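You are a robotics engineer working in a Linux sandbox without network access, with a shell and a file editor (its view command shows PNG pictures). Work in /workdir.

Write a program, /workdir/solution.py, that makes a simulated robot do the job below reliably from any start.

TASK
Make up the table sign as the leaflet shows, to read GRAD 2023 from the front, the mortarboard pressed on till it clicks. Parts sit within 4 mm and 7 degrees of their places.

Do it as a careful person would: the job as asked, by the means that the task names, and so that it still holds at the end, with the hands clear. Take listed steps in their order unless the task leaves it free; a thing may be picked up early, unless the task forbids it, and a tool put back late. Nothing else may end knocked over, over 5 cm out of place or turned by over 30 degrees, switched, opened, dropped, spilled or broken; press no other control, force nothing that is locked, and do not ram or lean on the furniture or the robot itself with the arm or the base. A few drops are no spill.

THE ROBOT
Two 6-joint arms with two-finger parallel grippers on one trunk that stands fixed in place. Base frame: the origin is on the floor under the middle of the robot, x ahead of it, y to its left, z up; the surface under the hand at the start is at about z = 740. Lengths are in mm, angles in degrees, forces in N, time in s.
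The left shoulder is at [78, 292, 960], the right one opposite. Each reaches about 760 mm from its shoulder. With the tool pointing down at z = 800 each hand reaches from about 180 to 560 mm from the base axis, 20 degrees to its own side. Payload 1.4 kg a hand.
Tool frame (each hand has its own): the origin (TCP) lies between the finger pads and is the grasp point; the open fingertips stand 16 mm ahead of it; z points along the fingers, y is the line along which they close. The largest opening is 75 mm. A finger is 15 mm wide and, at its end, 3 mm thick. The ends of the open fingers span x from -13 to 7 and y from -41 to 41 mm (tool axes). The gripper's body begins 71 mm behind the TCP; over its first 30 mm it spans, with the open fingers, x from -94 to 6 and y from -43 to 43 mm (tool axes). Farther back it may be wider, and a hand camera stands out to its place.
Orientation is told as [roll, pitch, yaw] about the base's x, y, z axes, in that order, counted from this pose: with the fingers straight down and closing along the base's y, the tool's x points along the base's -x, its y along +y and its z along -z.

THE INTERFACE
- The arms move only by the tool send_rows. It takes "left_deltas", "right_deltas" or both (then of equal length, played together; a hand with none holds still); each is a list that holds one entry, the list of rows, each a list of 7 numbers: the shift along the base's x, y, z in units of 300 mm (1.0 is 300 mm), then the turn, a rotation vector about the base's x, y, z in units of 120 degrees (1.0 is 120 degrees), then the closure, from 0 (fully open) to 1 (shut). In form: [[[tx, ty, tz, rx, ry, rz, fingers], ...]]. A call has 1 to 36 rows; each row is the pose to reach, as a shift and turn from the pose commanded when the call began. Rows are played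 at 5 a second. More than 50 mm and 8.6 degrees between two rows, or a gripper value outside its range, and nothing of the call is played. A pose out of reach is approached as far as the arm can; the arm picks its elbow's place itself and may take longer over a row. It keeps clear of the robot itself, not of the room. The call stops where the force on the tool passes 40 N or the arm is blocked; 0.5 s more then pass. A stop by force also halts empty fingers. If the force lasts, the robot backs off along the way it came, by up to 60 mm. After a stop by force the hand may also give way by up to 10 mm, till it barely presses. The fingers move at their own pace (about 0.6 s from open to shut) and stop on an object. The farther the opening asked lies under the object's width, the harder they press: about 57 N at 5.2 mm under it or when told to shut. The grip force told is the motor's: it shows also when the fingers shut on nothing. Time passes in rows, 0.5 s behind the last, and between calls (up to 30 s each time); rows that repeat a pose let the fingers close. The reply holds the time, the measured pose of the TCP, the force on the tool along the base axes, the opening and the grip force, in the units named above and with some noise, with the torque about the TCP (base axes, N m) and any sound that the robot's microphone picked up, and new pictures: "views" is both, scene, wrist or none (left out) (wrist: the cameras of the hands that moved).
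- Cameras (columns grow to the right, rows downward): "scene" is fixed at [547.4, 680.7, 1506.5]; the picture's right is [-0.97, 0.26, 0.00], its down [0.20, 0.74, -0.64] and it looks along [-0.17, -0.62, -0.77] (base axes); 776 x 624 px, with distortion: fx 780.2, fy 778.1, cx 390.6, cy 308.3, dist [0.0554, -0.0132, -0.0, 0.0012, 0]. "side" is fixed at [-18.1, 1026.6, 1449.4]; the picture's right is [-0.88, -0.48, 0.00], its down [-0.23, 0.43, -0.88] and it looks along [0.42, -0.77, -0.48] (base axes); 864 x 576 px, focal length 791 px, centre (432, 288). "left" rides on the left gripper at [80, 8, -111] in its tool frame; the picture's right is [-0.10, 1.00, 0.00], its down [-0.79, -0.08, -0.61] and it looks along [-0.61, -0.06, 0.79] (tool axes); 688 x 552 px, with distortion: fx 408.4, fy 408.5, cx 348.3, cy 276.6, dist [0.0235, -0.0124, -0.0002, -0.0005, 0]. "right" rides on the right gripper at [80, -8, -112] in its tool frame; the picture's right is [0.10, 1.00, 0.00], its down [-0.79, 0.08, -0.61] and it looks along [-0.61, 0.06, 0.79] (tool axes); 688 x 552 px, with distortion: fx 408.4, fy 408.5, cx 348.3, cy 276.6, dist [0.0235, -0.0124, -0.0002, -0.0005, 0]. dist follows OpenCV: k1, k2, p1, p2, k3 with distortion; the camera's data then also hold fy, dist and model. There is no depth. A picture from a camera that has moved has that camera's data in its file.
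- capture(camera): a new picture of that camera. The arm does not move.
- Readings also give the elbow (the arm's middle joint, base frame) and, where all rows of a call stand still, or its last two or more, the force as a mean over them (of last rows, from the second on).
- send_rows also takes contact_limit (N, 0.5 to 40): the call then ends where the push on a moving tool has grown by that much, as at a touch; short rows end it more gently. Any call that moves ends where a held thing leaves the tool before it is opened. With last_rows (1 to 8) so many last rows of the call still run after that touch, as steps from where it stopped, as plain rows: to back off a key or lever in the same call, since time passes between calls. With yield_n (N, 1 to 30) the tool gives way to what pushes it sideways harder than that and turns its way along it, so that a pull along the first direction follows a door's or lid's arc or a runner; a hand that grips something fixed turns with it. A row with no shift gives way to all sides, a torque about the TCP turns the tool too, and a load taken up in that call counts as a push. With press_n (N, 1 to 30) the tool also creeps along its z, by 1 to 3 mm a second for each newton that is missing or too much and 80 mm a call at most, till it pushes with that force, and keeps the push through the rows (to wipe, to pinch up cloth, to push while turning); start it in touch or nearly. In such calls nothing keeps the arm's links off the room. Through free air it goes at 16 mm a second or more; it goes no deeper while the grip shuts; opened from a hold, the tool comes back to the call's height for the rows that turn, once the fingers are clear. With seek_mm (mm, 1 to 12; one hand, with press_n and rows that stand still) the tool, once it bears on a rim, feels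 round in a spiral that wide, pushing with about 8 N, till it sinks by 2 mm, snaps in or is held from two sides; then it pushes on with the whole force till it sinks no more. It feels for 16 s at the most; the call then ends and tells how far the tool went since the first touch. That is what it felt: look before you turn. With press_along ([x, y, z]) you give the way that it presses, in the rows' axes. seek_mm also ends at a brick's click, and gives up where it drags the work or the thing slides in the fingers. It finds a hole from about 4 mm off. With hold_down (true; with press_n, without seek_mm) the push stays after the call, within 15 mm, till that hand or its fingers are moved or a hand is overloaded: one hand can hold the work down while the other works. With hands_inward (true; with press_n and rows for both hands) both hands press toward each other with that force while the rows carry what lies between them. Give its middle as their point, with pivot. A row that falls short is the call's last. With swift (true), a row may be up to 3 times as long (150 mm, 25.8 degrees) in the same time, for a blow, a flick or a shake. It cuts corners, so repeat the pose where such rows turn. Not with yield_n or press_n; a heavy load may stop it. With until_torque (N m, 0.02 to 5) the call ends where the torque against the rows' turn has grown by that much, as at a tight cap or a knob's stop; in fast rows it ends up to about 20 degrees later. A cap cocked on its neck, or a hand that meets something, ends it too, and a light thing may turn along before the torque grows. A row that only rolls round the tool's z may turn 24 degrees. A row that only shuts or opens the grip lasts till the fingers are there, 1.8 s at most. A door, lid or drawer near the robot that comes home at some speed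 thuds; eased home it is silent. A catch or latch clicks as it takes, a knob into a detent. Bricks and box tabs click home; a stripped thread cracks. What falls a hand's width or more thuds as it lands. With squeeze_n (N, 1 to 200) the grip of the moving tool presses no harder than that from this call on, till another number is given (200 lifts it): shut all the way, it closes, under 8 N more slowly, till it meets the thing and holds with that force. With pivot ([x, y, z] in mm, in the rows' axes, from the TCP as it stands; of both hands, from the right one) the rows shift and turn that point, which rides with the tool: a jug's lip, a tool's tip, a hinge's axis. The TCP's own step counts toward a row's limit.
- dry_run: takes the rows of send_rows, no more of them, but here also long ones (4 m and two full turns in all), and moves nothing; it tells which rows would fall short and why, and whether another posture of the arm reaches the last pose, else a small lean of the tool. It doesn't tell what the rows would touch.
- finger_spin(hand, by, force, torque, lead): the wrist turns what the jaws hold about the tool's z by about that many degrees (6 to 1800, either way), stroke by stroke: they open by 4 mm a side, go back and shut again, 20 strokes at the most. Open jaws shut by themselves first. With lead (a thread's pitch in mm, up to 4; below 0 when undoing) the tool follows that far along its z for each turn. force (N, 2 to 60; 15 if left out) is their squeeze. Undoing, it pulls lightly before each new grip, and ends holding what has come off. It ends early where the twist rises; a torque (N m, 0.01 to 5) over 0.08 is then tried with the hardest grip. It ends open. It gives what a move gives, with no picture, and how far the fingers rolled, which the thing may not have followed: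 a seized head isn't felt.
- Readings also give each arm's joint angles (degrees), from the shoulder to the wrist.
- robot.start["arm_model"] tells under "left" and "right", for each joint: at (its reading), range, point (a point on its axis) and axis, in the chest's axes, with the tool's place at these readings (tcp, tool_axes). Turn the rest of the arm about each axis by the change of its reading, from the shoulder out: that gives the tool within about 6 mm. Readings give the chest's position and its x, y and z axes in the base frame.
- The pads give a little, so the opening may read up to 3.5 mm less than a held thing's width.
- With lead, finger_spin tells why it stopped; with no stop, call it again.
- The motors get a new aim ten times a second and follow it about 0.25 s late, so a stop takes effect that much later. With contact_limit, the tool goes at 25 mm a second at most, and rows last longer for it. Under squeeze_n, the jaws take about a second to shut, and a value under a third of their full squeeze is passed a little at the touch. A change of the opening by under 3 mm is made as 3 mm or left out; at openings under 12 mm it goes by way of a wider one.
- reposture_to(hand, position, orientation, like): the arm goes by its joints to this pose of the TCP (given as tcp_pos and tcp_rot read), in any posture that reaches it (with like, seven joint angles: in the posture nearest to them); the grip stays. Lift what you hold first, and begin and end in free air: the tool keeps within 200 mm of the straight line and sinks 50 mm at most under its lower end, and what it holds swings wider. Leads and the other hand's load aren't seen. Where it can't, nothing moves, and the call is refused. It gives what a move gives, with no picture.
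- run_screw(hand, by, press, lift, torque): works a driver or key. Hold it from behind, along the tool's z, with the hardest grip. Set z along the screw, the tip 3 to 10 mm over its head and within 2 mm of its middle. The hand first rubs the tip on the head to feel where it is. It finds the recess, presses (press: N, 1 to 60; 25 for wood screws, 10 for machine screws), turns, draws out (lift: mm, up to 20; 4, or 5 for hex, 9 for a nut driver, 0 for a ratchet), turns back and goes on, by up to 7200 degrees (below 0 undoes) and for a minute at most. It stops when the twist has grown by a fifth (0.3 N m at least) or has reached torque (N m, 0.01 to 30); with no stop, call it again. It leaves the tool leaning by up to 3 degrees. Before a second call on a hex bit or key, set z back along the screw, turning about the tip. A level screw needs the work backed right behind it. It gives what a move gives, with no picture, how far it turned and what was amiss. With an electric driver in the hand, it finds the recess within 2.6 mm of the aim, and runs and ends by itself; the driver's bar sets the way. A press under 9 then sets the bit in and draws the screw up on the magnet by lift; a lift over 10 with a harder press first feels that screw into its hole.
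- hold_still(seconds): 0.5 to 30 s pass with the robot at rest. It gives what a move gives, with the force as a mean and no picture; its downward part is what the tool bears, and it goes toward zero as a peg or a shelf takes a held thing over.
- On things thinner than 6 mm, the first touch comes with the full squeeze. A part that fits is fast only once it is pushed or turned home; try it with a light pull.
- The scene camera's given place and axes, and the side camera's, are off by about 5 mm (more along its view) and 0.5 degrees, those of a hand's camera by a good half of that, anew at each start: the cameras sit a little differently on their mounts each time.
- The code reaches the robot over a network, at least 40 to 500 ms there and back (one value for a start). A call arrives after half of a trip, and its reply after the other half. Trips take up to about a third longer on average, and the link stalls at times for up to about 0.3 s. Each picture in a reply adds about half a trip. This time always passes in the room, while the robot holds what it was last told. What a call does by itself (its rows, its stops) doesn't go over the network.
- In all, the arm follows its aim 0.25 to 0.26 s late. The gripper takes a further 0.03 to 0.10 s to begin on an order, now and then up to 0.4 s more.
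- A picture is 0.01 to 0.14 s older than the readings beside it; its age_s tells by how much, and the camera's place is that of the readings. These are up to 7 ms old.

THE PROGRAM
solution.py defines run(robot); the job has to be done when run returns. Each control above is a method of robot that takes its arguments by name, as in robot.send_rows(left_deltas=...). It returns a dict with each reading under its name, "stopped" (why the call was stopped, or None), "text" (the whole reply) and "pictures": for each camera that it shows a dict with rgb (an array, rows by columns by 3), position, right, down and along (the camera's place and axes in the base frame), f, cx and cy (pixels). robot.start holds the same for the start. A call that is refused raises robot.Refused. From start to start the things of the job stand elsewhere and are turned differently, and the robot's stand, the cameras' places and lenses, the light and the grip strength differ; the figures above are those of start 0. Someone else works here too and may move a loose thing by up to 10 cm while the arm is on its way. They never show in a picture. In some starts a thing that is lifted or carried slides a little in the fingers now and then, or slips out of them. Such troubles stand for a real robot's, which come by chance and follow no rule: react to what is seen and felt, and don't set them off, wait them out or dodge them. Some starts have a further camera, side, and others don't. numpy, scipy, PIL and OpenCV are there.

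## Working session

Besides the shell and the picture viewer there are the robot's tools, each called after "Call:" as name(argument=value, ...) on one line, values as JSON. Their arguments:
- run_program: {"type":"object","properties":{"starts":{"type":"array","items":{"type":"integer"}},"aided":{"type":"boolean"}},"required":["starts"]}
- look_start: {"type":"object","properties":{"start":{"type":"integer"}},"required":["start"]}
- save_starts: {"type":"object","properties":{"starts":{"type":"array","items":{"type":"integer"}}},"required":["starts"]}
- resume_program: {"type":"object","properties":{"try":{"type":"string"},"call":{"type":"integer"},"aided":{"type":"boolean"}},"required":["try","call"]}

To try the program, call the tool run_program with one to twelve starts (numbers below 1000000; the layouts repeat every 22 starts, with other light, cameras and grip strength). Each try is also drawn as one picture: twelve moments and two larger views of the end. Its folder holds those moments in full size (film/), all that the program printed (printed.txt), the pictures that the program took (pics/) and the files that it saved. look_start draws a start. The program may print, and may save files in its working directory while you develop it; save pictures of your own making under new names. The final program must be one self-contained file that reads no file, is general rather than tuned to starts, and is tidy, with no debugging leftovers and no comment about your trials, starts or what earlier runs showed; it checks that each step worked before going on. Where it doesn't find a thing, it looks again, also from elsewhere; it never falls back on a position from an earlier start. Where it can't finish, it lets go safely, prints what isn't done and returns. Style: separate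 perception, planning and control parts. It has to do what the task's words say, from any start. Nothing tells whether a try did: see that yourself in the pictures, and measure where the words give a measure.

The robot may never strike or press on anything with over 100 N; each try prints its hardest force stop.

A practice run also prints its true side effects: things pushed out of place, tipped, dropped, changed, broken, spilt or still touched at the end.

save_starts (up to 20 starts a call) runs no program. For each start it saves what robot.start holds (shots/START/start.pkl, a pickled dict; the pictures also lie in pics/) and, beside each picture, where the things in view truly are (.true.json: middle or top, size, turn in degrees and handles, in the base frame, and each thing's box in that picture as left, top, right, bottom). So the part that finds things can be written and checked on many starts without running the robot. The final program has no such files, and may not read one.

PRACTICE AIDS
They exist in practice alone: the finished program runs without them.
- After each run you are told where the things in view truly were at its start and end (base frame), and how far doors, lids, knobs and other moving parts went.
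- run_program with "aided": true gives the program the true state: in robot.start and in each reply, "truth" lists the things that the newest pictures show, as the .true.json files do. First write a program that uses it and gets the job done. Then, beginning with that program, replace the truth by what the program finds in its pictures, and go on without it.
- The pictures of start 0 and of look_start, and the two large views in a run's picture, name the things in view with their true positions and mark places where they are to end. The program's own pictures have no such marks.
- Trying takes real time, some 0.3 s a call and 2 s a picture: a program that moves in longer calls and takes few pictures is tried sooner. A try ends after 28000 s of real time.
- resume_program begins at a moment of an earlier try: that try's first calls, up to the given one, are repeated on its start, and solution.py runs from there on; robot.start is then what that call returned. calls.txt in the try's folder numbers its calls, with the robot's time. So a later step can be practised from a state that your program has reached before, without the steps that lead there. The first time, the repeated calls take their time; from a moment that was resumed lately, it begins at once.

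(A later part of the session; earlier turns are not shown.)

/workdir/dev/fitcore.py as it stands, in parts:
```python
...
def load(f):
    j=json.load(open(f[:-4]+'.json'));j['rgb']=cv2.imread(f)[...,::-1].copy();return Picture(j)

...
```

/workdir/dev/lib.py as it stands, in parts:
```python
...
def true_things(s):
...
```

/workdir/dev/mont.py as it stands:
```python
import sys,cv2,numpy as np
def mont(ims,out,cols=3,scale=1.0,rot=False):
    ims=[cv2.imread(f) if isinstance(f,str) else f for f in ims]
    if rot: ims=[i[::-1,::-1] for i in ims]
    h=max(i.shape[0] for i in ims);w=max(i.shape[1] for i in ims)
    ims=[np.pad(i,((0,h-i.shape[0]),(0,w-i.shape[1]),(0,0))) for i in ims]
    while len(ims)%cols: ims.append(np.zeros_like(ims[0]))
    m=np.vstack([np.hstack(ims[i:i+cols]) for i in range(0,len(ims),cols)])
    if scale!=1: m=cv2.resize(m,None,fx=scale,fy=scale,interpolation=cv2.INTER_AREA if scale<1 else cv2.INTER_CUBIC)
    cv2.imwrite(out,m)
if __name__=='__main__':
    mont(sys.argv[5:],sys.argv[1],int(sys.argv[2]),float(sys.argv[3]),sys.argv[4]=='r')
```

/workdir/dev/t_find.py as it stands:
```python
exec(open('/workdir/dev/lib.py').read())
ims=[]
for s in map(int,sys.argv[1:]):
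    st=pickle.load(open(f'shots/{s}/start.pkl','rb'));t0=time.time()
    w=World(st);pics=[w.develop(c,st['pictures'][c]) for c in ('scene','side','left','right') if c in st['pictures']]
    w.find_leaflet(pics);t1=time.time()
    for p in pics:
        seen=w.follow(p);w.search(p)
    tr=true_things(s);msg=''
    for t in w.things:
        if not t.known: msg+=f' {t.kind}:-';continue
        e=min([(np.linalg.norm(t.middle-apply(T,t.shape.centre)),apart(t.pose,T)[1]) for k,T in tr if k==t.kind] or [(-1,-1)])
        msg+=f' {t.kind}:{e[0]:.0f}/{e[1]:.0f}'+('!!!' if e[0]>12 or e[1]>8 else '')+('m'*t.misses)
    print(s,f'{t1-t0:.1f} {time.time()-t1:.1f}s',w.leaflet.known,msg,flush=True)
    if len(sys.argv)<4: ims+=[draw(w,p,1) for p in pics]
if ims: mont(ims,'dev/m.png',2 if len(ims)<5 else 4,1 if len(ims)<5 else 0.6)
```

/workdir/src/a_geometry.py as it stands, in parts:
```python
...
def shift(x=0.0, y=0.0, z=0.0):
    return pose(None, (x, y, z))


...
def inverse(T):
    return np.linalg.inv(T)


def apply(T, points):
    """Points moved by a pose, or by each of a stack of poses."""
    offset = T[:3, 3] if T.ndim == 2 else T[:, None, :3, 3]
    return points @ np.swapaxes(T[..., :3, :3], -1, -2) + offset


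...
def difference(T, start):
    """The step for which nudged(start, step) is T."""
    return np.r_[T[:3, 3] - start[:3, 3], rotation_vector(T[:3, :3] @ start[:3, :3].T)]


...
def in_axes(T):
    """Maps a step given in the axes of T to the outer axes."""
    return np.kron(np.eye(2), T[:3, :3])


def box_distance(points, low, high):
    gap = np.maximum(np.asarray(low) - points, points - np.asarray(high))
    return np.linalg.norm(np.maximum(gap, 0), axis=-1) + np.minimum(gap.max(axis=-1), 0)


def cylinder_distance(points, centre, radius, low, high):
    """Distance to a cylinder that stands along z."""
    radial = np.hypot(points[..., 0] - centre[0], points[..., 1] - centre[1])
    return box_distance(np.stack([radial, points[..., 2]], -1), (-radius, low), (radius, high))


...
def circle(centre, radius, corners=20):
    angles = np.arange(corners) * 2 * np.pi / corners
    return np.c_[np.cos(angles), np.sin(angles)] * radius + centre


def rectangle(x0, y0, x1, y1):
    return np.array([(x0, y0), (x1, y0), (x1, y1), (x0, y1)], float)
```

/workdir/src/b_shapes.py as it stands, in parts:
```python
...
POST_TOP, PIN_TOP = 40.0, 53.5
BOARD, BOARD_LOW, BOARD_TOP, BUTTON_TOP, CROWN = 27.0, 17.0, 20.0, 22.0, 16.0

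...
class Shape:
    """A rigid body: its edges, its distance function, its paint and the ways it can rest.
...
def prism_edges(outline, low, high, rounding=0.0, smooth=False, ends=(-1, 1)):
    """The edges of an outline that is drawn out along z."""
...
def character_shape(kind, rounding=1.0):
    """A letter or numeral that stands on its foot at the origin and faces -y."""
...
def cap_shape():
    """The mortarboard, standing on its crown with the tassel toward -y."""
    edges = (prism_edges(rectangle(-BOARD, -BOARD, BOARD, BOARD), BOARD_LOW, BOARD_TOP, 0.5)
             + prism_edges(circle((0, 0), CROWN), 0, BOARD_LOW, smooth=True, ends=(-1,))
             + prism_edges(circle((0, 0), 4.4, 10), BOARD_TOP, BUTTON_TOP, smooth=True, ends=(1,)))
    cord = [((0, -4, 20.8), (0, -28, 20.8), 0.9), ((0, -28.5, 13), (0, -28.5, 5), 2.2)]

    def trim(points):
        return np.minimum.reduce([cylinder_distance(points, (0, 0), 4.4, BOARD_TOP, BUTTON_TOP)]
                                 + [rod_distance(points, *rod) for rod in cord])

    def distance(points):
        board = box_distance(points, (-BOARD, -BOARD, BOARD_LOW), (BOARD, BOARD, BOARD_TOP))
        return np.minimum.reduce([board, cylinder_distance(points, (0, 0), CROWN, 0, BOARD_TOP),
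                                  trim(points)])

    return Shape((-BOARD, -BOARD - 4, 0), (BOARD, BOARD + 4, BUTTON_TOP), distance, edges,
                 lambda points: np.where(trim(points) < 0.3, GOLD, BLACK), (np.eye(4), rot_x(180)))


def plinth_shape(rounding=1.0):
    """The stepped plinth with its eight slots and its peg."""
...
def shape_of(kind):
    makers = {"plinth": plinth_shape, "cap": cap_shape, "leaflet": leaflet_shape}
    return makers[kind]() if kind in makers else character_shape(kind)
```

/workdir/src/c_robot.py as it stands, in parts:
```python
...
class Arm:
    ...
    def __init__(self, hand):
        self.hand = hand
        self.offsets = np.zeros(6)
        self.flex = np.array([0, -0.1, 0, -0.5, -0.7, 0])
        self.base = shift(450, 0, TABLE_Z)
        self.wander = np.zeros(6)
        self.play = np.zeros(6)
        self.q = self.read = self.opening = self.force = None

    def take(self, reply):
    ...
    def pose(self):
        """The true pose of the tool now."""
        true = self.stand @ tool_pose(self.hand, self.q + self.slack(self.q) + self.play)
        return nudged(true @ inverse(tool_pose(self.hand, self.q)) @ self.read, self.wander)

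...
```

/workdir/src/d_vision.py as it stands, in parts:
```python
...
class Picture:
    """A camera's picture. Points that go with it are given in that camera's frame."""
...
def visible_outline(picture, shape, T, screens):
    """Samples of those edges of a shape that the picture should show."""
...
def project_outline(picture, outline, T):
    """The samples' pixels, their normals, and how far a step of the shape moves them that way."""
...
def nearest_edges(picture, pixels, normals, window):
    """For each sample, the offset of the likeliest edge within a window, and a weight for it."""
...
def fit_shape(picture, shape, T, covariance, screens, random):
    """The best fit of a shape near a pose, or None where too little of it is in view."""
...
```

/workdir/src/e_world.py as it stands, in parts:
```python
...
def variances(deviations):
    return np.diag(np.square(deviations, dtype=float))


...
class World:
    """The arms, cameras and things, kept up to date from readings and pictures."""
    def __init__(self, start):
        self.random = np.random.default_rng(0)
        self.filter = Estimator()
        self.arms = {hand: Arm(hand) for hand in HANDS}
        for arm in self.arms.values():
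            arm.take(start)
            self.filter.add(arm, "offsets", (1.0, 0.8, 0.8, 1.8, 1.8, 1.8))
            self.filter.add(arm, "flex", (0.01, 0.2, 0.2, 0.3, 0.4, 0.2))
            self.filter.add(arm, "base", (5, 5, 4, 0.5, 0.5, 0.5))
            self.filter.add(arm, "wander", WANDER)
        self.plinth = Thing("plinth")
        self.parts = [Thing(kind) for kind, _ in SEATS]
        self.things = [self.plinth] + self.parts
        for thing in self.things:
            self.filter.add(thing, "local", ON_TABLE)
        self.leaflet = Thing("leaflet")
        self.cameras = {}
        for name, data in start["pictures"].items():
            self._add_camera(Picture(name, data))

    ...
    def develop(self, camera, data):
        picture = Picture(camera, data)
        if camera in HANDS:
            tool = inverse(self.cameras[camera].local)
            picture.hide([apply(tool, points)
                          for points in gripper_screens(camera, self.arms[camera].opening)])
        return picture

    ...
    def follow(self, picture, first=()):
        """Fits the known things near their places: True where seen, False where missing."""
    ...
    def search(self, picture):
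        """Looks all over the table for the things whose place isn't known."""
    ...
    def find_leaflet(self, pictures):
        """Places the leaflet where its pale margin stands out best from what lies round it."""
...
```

View /workdir/dev/m.png

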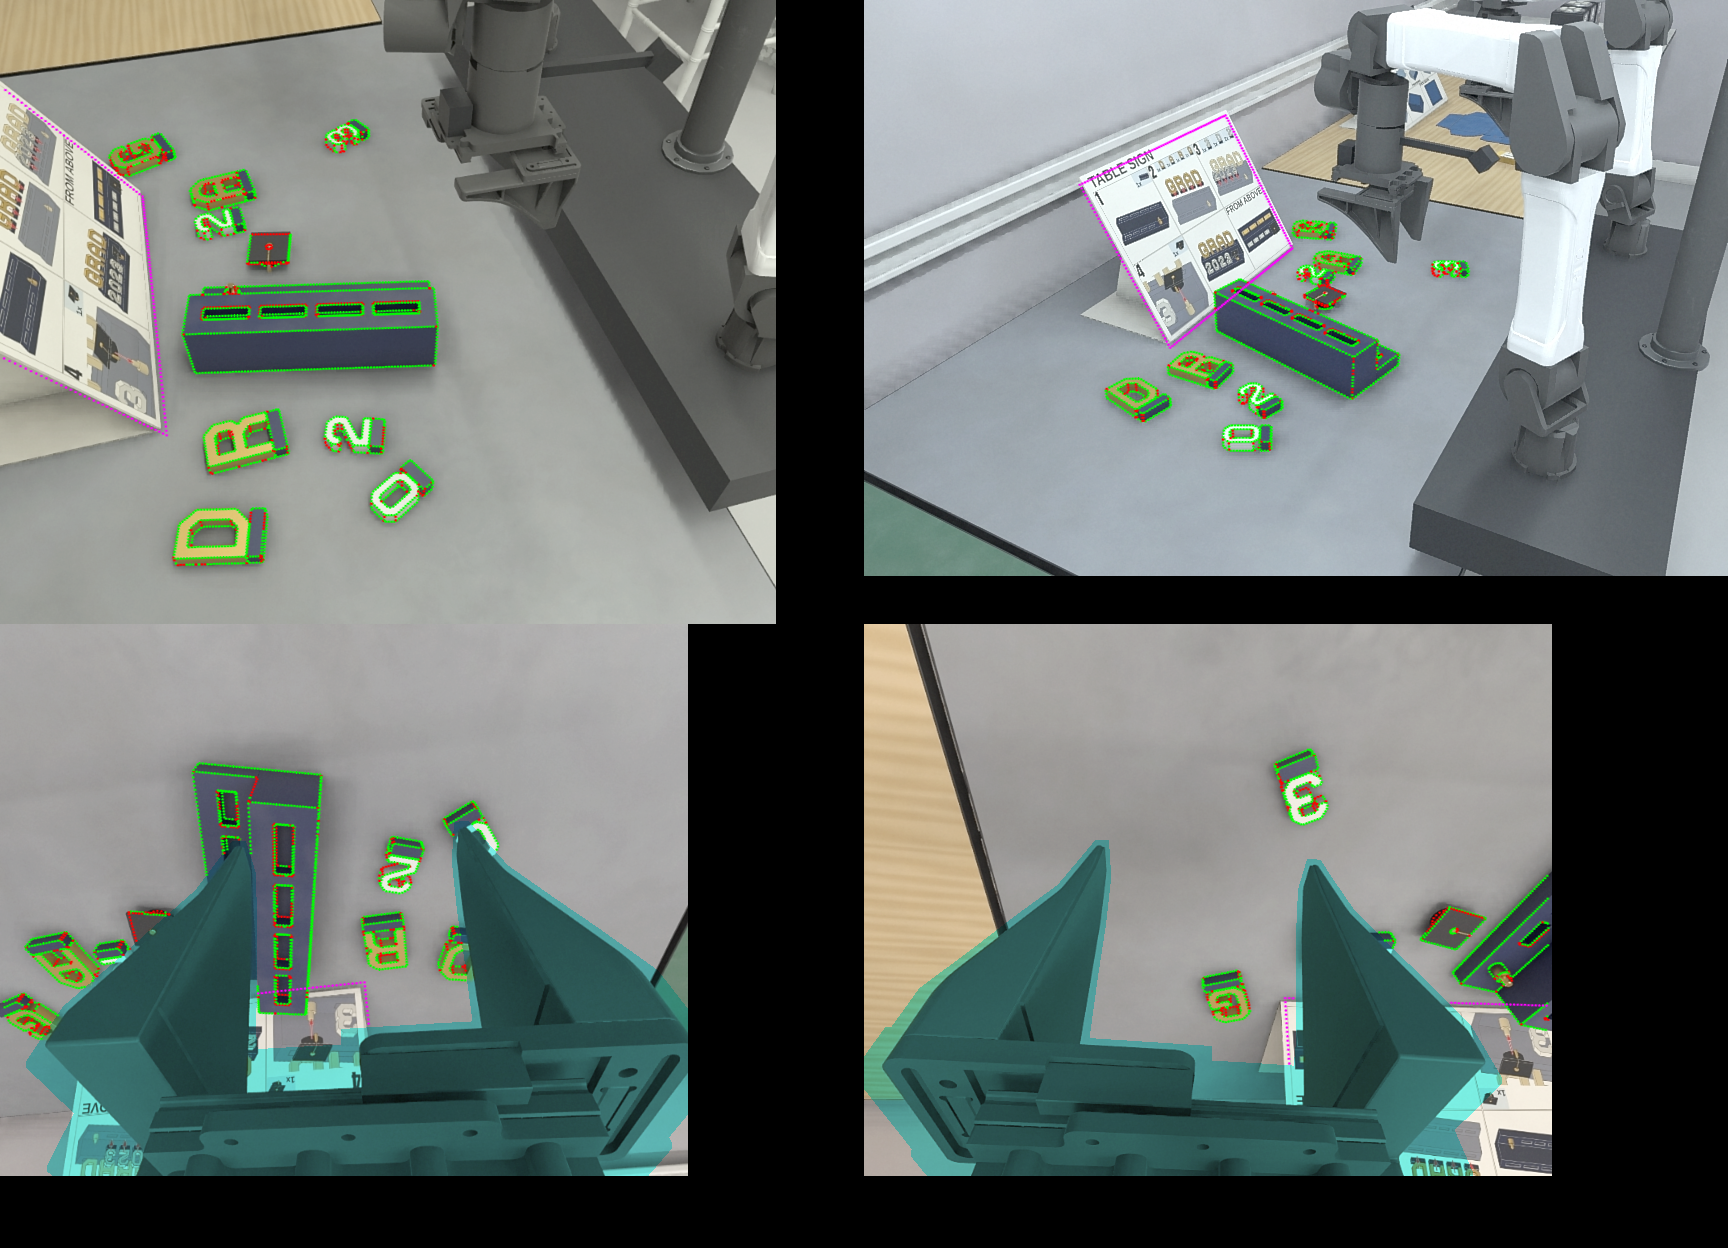

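```bash
cd /workdir; (python3 dev/t_find.py $(seq 1 39) > dev/find.txt 2>&1 &) ; cat > dev/t_cal.py <<'E'
exec(open('/workdir/dev/lib.py').read())
out=[]
for s in (0,2,4):
    st,log=pickle.load(open(f'runs/008_start{s}/cal.pkl','rb'))
    w=World(st);pics=[w.develop(c,st['pictures'][c]) for c in ('scene','side','left','right') if c in st['pictures']]
    w.find_leaflet(pics)
    for p in pics: w.follow(p);w.search(p)
    for h,q,sg,r in log:
        t0=time.time();w.take(r);w.arms[h].play=-sg*np.array([.15,.05,0,0,0,0]);p=w.develop(h,r['pictures'][h]);before=w.arms[h].pose
        seen=w.follow(p,[w.plinth])
        if len(out)%6==0 or False in seen.values(): print(s,h[0],difference(w.arms[h].pose,before).round(1),''.join(t.kind[0]+('' if v else '!') for t,v in seen.items()),round(time.time()-t0,2))
        out.append((s,h,r['pictures'][h],w.cameras[h].pose,p.screen,[(t.kind,t.pose,[(b.kind,b.pose) for b in w.things if b is not t]) for t in w.things if t in seen]))
    print([ (a.offsets,a.flex,difference(a.base,shift(450,0,740))) for a in w.arms.values()])
    tr=true_things(s);print([min([(np.linalg.norm(t.middle-apply(T,t.shape.centre)).round(1)) for k,T in tr if k==t.kind]).item() for t in w.things])
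pickle.dump(out,open('/tmp/views.pkl','wb'))
E
python3 dev/t_cal.py; cat dev/find.txt
```

```text
0 l [ 0.2  0.6 -0.6  0.3 -0.  -0. ] pRD02c 0.15
0 l [-0.1  0.2 -0.5  0.   0.   0.1] pRD2 0.18
0 l [ 0.3  0.4 -0.3  0.1  0.  -0.1] pA23c 0.14
0 l [ 0.2  0.4 -0.1  0.1  0.   0. ] pR22c 0.15
0 l [ 0.6  0.4 -0.4  0.1 -0.1  0.1] pRD 0.12
0 r [-0.4 -0.2  0.4  0.   0.  -0.1] p2c 0.09
0 r [-0.1 -0.   0.2 -0.1  0.1  0. ] pRD02 0.12
0 r [ 0.4 -0.3  0.3 -0.1 -0.1 -0.1] pRD 0.21
0 r [-0.   0.  -0.1 -0.1 -0.   0. ] pRD0c 0.12
[(array([ 0.43, -0.03,  0.2 ,  0.43,  1.26, -1.19]), array([ 0.  , -0.18, -0.07, -0.59, -1.04, -0.  ]), array([ 0.16, -2.75,  3.42,  0.04, -0.46,  0.04])), (array([-1.08,  0.32, -0.09,  2.1 , -2.56, -0.35]), array([ 0.  , -0.22,  0.05, -0.59, -1.18, -0.  ]), array([ 4.15, -3.01,  2.15, -0.27, -0.64,  0.22]))]
[5.2, 5.8, 4.8, 5.4, 4.3, 5.5, 4.4, 4.3, 5.3, 5.3]
2 l [ 0.  -0.3 -0.3  0.1  0.2 -0. ] pD02 0.1
2 l [-0.3  0.1  0.3  0.   0.2  0. ] pR 0.06
2 l [ 0.5  0.4 -0.5  0.1  0.   0.1] p 0.06
2 l [-0.2  0.   0.1  0.   0.2  0.1] p3 0.08
2 r [-1.1  3.2  0.5  0.3  0.3  0.2] pD02 0.25
2 r [ 0.2 -0.1 -0.7  0.   0.1  0.1] pRD 0.19
2 r [ 0.5 -0.2 -0.1 -0.1 -0.   0. ] pRD02c 0.25
2 r [ 0.  -0.5  0.4 -0.1  0.  -0.1] pR23c 0.2
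2 r [ 0.1 -0.   0.3 -0.1 -0.1 -0. ] pD02 0.24
[(array([-0.31, -0.17, -0.28, -1.68, -1.78, -1.14]), array([ 0.  , -0.25, -0.11, -0.54, -1.09, -0.  ]), array([-6.52,  3.18,  2.06,  0.23, -0.21,  0.17])), (array([-0.52, -0.47, -0.13,  3.1 , -0.13, -1.25]), array([ 0.  , -0.24, -0.08, -0.82, -1.02, -0.  ]), array([10.94,  2.4 , -1.95,  0.03,  0.04,  0.25]))]
1 0.8 5.1s True  plinth:4/0 G:5/0 R:4/0 A:4/0 D:4/1 2:4/0 0:4/0 2:4/1 3:5/0 cap:4/0
2 0.6 8.7s True  plinth:2/0 G:- R:3/0 A:- D:3/0 2:2/1 0:2/0 2:3/0 3:2/0 cap:2/0
3 0.6 4.7s True  plinth:6/0 G:5/0 R:6/0 A:5/0 D:7/1 2:5/0 0:154/12!!! 2:- 3:5/0 cap:5/0
4 0.5 4.0s True  plinth:6/0 G:5/0 R:6/0 A:5/0 D:5/0 2:6/0 0:5/0 2:6/0 3:6/1 cap:3/0
5 0.6 8.7s True  plinth:6/0 G:6/0 R:6/1 A:- D:6/0 2:6/0m 0:6/0 2:7/0 3:7/1 cap:6/1Traceback (most recent call last):
  File "/workdir/dev/t_cal.py", line 14, in <module>
    tr=true_things(s);print([min([(np.linalg.norm(t.middle-apply(T,t.shape.centre)).round(1)) for k,T in tr if k==t.kind]).item() for t in w.things])
                                                  ^^^^^^^^
  File "/workdir/src/e_world.py", line 48, in middle
    return apply(self.pose, self.shape.centre)
  File "/workdir/src/a_geometry.py", line 90, in apply
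    offset = T[:3, 3] if T.ndim == 2 else T[:, None, :3, 3]
                         ^^^^^^
AttributeError: 'NoneType' object has no attribute 'ndim'
```

```bash
cd /workdir; sed -i 's/.item() for t in w.things\])/.item() for t in w.things if t.known])/; s/seen=w.follow(p,\[w.plinth\])/seen=w.follow(p,[w.plinth]);w.search(p)/; s/if len(out)%6==0 or False/if False/' dev/t_cal.py; python3 dev/t_cal.py; cat > dev/fit_cap.py <<'E'
exec(open('/workdir/dev/lib.py').read())
V=pickle.load(open('/tmp/views.pkl','rb'))
def build(x):
    B,lo,top,cr,br,bt,ro=x
    s=shape_of('cap')
    E=prism_edges(rectangle(-B,-B,B,B),lo,top,ro)+prism_edges(circle((0,0),cr),0,lo,smooth=True,ends=(-1,))+prism_edges(circle((0,0),br,10),top,bt,smooth=True,ends=(1,))
    def dist(p): return np.minimum(box_distance(p,(-B,-B,lo),(B,B,top)),cylinder_distance(p,(0,0),cr,0,top))
    return Shape(s.low,s.high,dist,E)
views=[]
for s,h,d,C,scr,things in V:
    for k,T,oth in things:
        if k=='cap' and np.linalg.norm((inverse(C)@T)[:3,3])<330:
            p=Picture(h,d);p.screen=scr;views.append((p,inverse(C)@T,[(shape_of(a),inverse(C)@b) for a,b in oth]))
print(len(views))
rng=np.random.default_rng(0)
def score(x,show=False):
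    sh=build(x);sc=[];ims=[]
    for p,T,oth in views:
        A=in_axes(T);f=fit_shape(p,sh,T,A@variances((1,1,.2,.1,.1,1))@A.T,oth,rng)
        if f is None: continue
        sc.append(f.score)
        if show:
            o=visible_outline(p,sh,f.pose,oth);px,n,_=project_outline(p,o,f.pose);off,w=nearest_edges(p,px,n,1.5)
            c=np.clip(px.mean(0),70,(618,482)).astype(int);im=cv2.resize((255*(p.rgb[c[1]-70:c[1]+70,c[0]-70:c[0]+70,::-1]/255.)**.55).astype(np.uint8),None,fx=3,fy=3,interpolation=cv2.INTER_CUBIC)
            for q,ok in zip(px,(w>0)&(abs(off)<.8)): cv2.circle(im,tuple(np.round(((q-c+70.5)*3-.5)*16).astype(int)),12,(0,255,0) if ok else (0,0,255),-1,cv2.LINE_AA,4)
            ims.append(im)
    if show: mont(ims[:12],'dev/m.png',4,1,True)
    return np.mean(sc)
x=np.array([27,17,20,16,4.4,22,0.5])
for it in range(2):
  for k,ds in ((2,(-2,-1,-.5,.5)),(1,(-2,-1,-.5,.5,1)),(3,(-2,-1,1,2,3)),(0,(-.3,.3)),(4,(-.4,.4)),(5,(-1,-.5,.5)),(6,(-.4,.4))):
    r=[(score(x+d*np.eye(7)[k]),d) for d in (0,)+ds];x[k]+=max(r)[1];print(k,np.round(r,2).tolist(),x)
score(x,True)
E
python3 dev/fit_cap.py | tail -7; cat dev/find.txt
```

```text
[(array([ 0.43, -0.03,  0.2 ,  0.43,  1.26, -1.19]), array([ 0.  , -0.18, -0.07, -0.59, -1.04, -0.  ]), array([ 0.16, -2.75,  3.42,  0.04, -0.46,  0.04])), (array([-1.08,  0.32, -0.09,  2.1 , -2.56, -0.35]), array([ 0.  , -0.22,  0.05, -0.59, -1.18, -0.  ]), array([ 4.15, -3.01,  2.15, -0.27, -0.64,  0.22]))]
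[5.2, 5.8, 4.8, 5.4, 4.3, 5.5, 4.4, 4.3, 5.3, 5.3]
[(array([-0.31, -0.21, -0.25, -1.69, -1.78, -1.14]), array([ 0.  , -0.26, -0.11, -0.55, -1.14, -0.  ]), array([-6.34,  3.24,  2.17,  0.2 , -0.26,  0.16])), (array([-0.52, -0.39, -0.15,  3.09, -0.13, -1.24]), array([ 0.  , -0.23, -0.08, -0.82, -1.01, -0.  ]), array([11.05,  2.41, -1.53, -0.02, -0.02,  0.25]))]
[0.1, 0.2, 0.8, 0.4, 0.5, 1.0, 0.7, 0.4, 0.8, 1.5]
[(array([ 0.74, -0.01, -0.07,  0.61,  2.18, -1.64]), array([ 0.  , -0.2 , -0.12, -0.72, -0.87, -0.  ]), array([-1.18, -4.02,  3.45,  0.14, -0.72,  0.17])), (array([ 0.23, -0.14,  0.75,  2.65,  1.78,  0.9 ]), array([ 0.  , -0.15, -0.06, -0.86, -1.26, -0.01]), array([ 7.15,  1.01,  3.24,  0.03, -0.62,  0.37]))]
[8.2, 7.6, 8.1, 7.8, 7.2, 7.6, 7.1, 7.8, 8.4, 7.8]
2 [[0.85, 0.0], [0.58, -2.0], [0.76, -1.0], [0.83, -0.5], [0.82, 0.5]] [27.  16.5 20.5 14.   4.  22.   0.9]
1 [[0.85, 0.0], [0.73, -2.0], [0.76, -1.0], [0.83, -0.5], [0.84, 0.5], [0.79, 1.0]] [27.  16.5 20.5 14.   4.  22.   0.9]
3 [[0.85, 0.0], [0.85, -2.0], [0.85, -1.0], [0.84, 1.0], [0.84, 2.0], [0.83, 3.0]] [27.  16.5 20.5 12.   4.  22.   0.9]
0 [[0.85, 0.0], [0.83, -0.3], [0.83, 0.3]] [27.  16.5 20.5 12.   4.  22.   0.9]
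4 [[0.85, 0.0], [0.84, -0.4], [0.83, 0.4]] [27.  16.5 20.5 12.   4.  22.   0.9]
5 [[0.85, 0.0], [0.81, -1.0], [0.84, -0.5], [0.84, 0.5]] [27.  16.5 20.5 12.   4.  22.   0.9]
6 [[0.85, 0.0], [0.85, -0.4], [0.85, 0.4]] [27.  16.5 20.5 12.   4.  22.   0.9]
1 0.8 5.1s True  plinth:4/0 G:5/0 R:4/0 A:4/0 D:4/1 2:4/0 0:4/0 2:4/1 3:5/0 cap:4/0
2 0.6 8.7s True  plinth:2/0 G:- R:3/0 A:- D:3/0 2:2/1 0:2/0 2:3/0 3:2/0 cap:2/0
3 0.6 4.7s True  plinth:6/0 G:5/0 R:6/0 A:5/0 D:7/1 2:5/0 0:154/12!!! 2:- 3:5/0 cap:5/0
4 0.5 4.0s True  plinth:6/0 G:5/0 R:6/0 A:5/0 D:5/0 2:6/0 0:5/0 2:6/0 3:6/1 cap:3/0
5 0.6 8.7s True  plinth:6/0 G:6/0 R:6/1 A:- D:6/0 2:6/0m 0:6/0 2:7/0 3:7/1 cap:6/1
6 0.6 4.4s True  plinth:5/0 G:5/0 R:5/0 A:5/0 D:4/1 2:4/0 0:4/0 2:4/1 3:4/0 cap:5/0
7 0.6 4.2s True  plinth:8/0 G:9/0 R:8/0 A:8/0 D:8/0 2:8/0 0:8/1 2:8/1 3:8/0 cap:8/0
8 0.6 2.7s True  plinth:5/0 G:5/1 R:6/0 A:5/1 D:7/0 2:6/0 0:6/0 2:5/0 3:6/0 cap:5/1
9 0.6 5.3s True  plinth:8/3 G:7/0m R:7/0 A:7/0 D:7/0 2:6/1m 0:6/0 2:6/0 3:6/0 cap:32/4!!!
10 0.6 3.7s True  plinth:3/0 G:3/0 R:3/0 A:3/0 D:3/0 2:3/0 0:3/0 2:3/0 3:2/0 cap:-
11 0.6 6.8s True  plinth:4/1 G:4/0 R:3/0 A:4/0 D:2/0 2:3/1 0:2/1 2:4/0 3:4/0 cap:2/0
12 0.6 3.6s True  plinth:5/0 G:4/1 R:5/0 A:4/0 D:4/0 2:5/0 0:4/0 2:4/0 3:5/0 cap:2/0
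13 0.6 6.1s True  plinth:2/0 G:2/0 R:3/0 A:2/0 D:3/0 2:2/0 0:3/0 2:3/0 3:2/0 cap:3/0
14 0.6 5.1s True  plinth:1/0 G:1/0 R:1/0 A:1/0 D:2/0 2:1/0 0:0/0 2:1/1 3:1/0 cap:1/0
15 0.6 4.1s True  plinth:5/0 G:6/0m R:5/1 A:5/0m D:4/0 2:6/0 0:6/0 2:5/0 3:6/1m cap:-
16 0.6 6.0s True  plinth:3/0 G:3/0m R:3/0 A:3/0 D:3/0 2:4/1mm 0:3/0 2:10/0 3:3/0m cap:8/1
17 0.6 4.6s True  plinth:3/0 G:3/0 R:3/0 A:3/0 D:3/0 2:2/0 0:3/0 2:2/0 3:2/0 cap:3/0
18 0.5 3.6s True  plinth:10/0 G:13/0!!! R:9/1 A:11/0 D:8/0 2:12/1!!! 0:7/0 2:9/0 3:12/1 cap:11/1m
19 0.6 6.1s True  plinth:2/0 G:2/0 R:1/0 A:1/1 D:2/0 2:1/0 0:1/0 2:1/0 3:1/0 cap:3/0
20 0.6 3.5s True  plinth:1/0 G:1/1 R:1/0 A:0/0 D:1/0 2:1/0 0:2/0 2:1/0 3:0/1 cap:1/1
21 0.5 4.2s True  plinth:2/0 G:2/1m R:3/1 A:3/0m D:4/1 2:2/0m 0:3/0 2:3/0 3:1/1m cap:1/1
22 0.5 4.4s True  plinth:4/0 G:5/0 R:4/0 A:4/0 D:5/0 2:5/0 0:4/0 2:5/0 3:4/0 cap:5/0
```

View /workdir/dev/m.png

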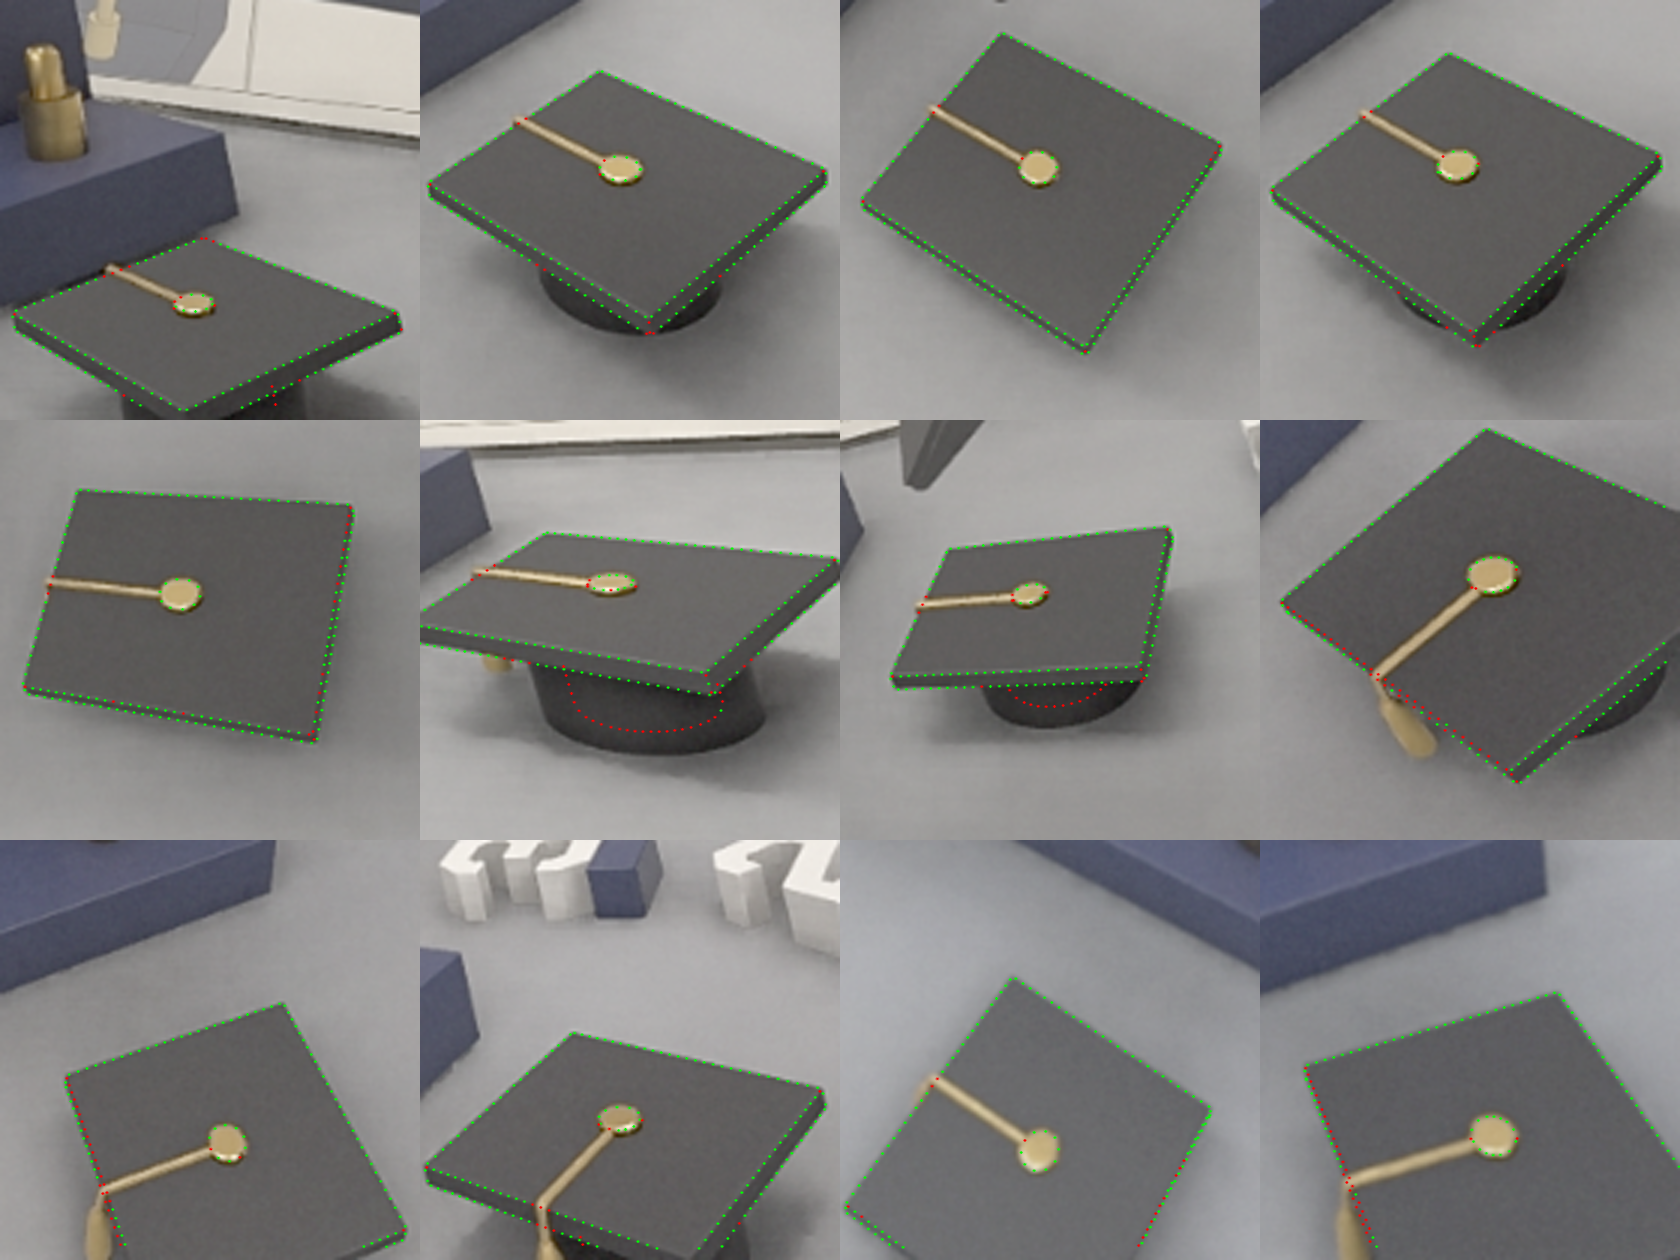

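```bash
cd /workdir; tail -17 dev/find.txt; python3 - <<'E'
s=open('/workdir/src/b_shapes.py').read()
s=s.replace("27.0, 17.0, 20.0, 22.0, 16.0","27.0, 16.5, 20.5, 22.0, 17.0").replace("BOARD_LOW, BOARD_TOP, 0.5)","BOARD_LOW, BOARD_TOP, 0.9)").replace("circle((0, 0), 4.4, 10)","circle((0, 0), 4.0, 10)").replace("(0, 0), 4.4, BOARD_TOP","(0, 0), 4.0, BOARD_TOP")
s=s.replace("((0, -4, 20.8), (0, -28, 20.8), 0.9), ((0, -28.5, 13), (0, -28.5, 5), 2.2)","((0, -4, 21), (0, -28, 21), 0.9), ((0, -28.5, 13), (0, -28.5, 5), 2.5)")
open('/workdir/src/b_shapes.py','w').write(s)
s=open('/workdir/src/c_robot.py').read()
s=s.replace("[0, -0.1, 0, -0.5, -0.7, 0]","[0, -0.22, -0.07, -0.7, -1.05, 0]");open('/workdir/src/c_robot.py','w').write(s)
s=open('/workdir/src/e_world.py').read()
s=s.replace("(0.01, 0.2, 0.2, 0.3, 0.4, 0.2)","(0.01, 0.1, 0.1, 0.2, 0.25, 0.1)");open('/workdir/src/e_world.py','w').write(s)
s=open('/workdir/dev/fit_cap.py').read()
s=s[:s.index("x=np.array([27")]+"score(np.array([27,16.5,20.5,17,4,22,.9]),True)\n"
s+='''
for kind in ('GRAD','203',['plinth']):
  vs=[]
  for s,h,d,C,scr,things in V[::2]:
    for k,T,oth in things:
        if k in kind and np.linalg.norm((inverse(C)@T)[:3,3])<(260 if k!='plinth' else 300):
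            p=Picture(h,d);p.screen=scr;vs.append((k,p,inverse(C)@T,[(shape_of(a),inverse(C)@b) for a,b in oth]))
  vs=vs[:25]
  for ro in (0,0.5,0.8,1.1,1.4,1.8):
    sc=[];dz=[];rs=[]
    for k,p,T,oth in vs:
        sh=plinth_shape(ro) if k=='plinth' else character_shape(k,ro)
        f=fit_shape(p,sh,T,variances((.5,.5,1,.3,.3,.3)),oth,rng)
        if f is None: continue
        o=visible_outline(p,sh,f.pose,oth);px,n,_=project_outline(p,o,f.pose);off,w=nearest_edges(p,px,n,1.5)
        sc.append(f.score);dz.append(np.linalg.norm(f.pose[:3,3])-np.linalg.norm(T[:3,3]));rs.append(np.mean(abs(off[w>0])))
    print(kind,len(sc),ro,np.round([np.mean(sc),np.mean(rs),np.mean(dz),np.std(dz)],3).tolist())
'''
open('/workdir/dev/fit_cap.py','w').write(s)
E
python3 dev/fit_cap.py
```

```text
19 0.6 6.1s True  plinth:2/0 G:2/0 R:1/0 A:1/1 D:2/0 2:1/0 0:1/0 2:1/0 3:1/0 cap:3/0
20 0.6 3.5s True  plinth:1/0 G:1/1 R:1/0 A:0/0 D:1/0 2:1/0 0:2/0 2:1/0 3:0/1 cap:1/1
21 0.5 4.2s True  plinth:2/0 G:2/1m R:3/1 A:3/0m D:4/1 2:2/0m 0:3/0 2:3/0 3:1/1m cap:1/1
22 0.5 4.4s True  plinth:4/0 G:5/0 R:4/0 A:4/0 D:5/0 2:5/0 0:4/0 2:5/0 3:4/0 cap:5/0
23 0.6 4.2s True  plinth:1/0 G:2/0 R:2/0 A:1/0 D:2/1 2:1/1 0:1/0 2:1/0 3:1/1 cap:2/90!!!
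24 0.5 6.9s True  plinth:5/0 G:6/0 R:4/0 A:6/1 D:4/0 2:3/0 0:4/1 2:5/0 3:5/1 cap:6/0
25 0.5 4.5s True  plinth:3/0 G:3/0 R:3/0 A:2/0 D:4/1 2:2/0 0:4/0m 2:2/0 3:2/1 cap:4/0
26 0.6 4.4s True  plinth:4/0m G:3/1 R:4/0 A:3/0 D:3/0 2:3/1 0:3/1 2:4/0 3:4/0 cap:1/0
27 0.6 5.0s True  plinth:4/0 G:3/0 R:3/1 A:3/0 D:3/1 2:3/1 0:3/0 2:4/0 3:4/1 cap:3/1
28 0.5 3.8s True  plinth:1/0 G:0/0 R:1/0 A:0/0 D:2/1 2:1/0 0:1/0 2:1/1 3:1/0 cap:1/0
29 0.5 3.7s True  plinth:2/0 G:4/1 R:3/0m A:3/0 D:3/0 2:2/0m 0:2/0m 2:3/1 3:4/0 cap:6/0
30 0.5 4.2s True  plinth:4/0 G:3/0 R:4/0 A:4/0 D:5/0 2:3/0 0:4/0 2:4/0 3:3/0 cap:2/1
31 0.5 5.3s True  plinth:8/0 G:9/0m R:9/0 A:9/0 D:9/1 2:9/0 0:8/0 2:8/0m 3:8/0m cap:9/0m
32 0.6 3.1s True  plinth:5/0 G:4/0 R:5/0 A:5/0 D:5/0 2:4/0 0:5/1 2:4/0 3:4/0 cap:4/1
33 0.5 8.7s True  plinth:6/0 G:5/0 R:6/0 A:6/1 D:6/1 2:5/0 0:5/1 2:5/0 3:4/0 cap:-
34 0.5 6.7s True  plinth:5/0 G:4/0 R:5/1 A:5/0 D:5/0 2:4/0 0:4/1 2:4/0 3:4/0 cap:4/0m
35 0.6 4.0s True  plinth:26/4!!! G:2/0 R:4/0m A:3/0 D:4/1 2:4/0m 0:4/0 2:4/0m 3:3/0m cap:2/1m
19
GRAD 0 0 [nan, nan, nan, nan]
GRAD 0 0.5 [nan, nan, nan, nan]
GRAD 0 0.8 [nan, nan, nan, nan]
GRAD 0 1.1 [nan, nan, nan, nan]
GRAD 0 1.4 [nan, nan, nan, nan]
GRAD 0 1.8 [nan, nan, nan, nan]
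203 1 0 [0.869, 0.232, -0.087, 0.0]
203 1 0.5 [0.857, 0.3, -0.018, 0.0]
203 1 0.8 [0.83, 0.42, -0.096, 0.0]
203 1 1.1 [0.776, 0.537, -0.243, 0.0]
203 1 1.4 [0.638, 0.62, -0.437, 0.0]
203 1 1.8 [0.563, 0.685, -0.645, 0.0]
['plinth'] 11 0 [0.811, 0.4, 0.274, 0.095]
['plinth'] 11 0.5 [0.809, 0.387, 0.063, 0.128]
['plinth'] 11 0.8 [0.805, 0.388, -0.032, 0.142]
['plinth'] 11 1.1 [0.796, 0.402, -0.133, 0.189]
['plinth'] 11 1.4 [0.791, 0.421, -0.238, 0.241]
['plinth'] 11 1.8 [0.772, 0.453, -0.391, 0.28]
numpy/_core/fromnumeric.py:3860: RuntimeWarning: Mean of empty slice.
  return _methods._mean(a, axis=axis, dtype=dtype,
numpy/_core/_methods.py:144: RuntimeWarning: invalid value encountered in scalar divide
  ret = ret.dtype.type(ret / rcount)
numpy/_core/_methods.py:222: RuntimeWarning: Degrees of freedom <= 0 for slice
  ret = _var(a, axis=axis, dtype=dtype, out=out, ddof=ddof,
numpy/_core/_methods.py:180: RuntimeWarning: invalid value encountered in divide
  arrmean = um.true_divide(arrmean, div, out=arrmean,
numpy/_core/_methods.py:214: RuntimeWarning: invalid value encountered in scalar divide
  ret = ret.dtype.type(ret / rcount)
```

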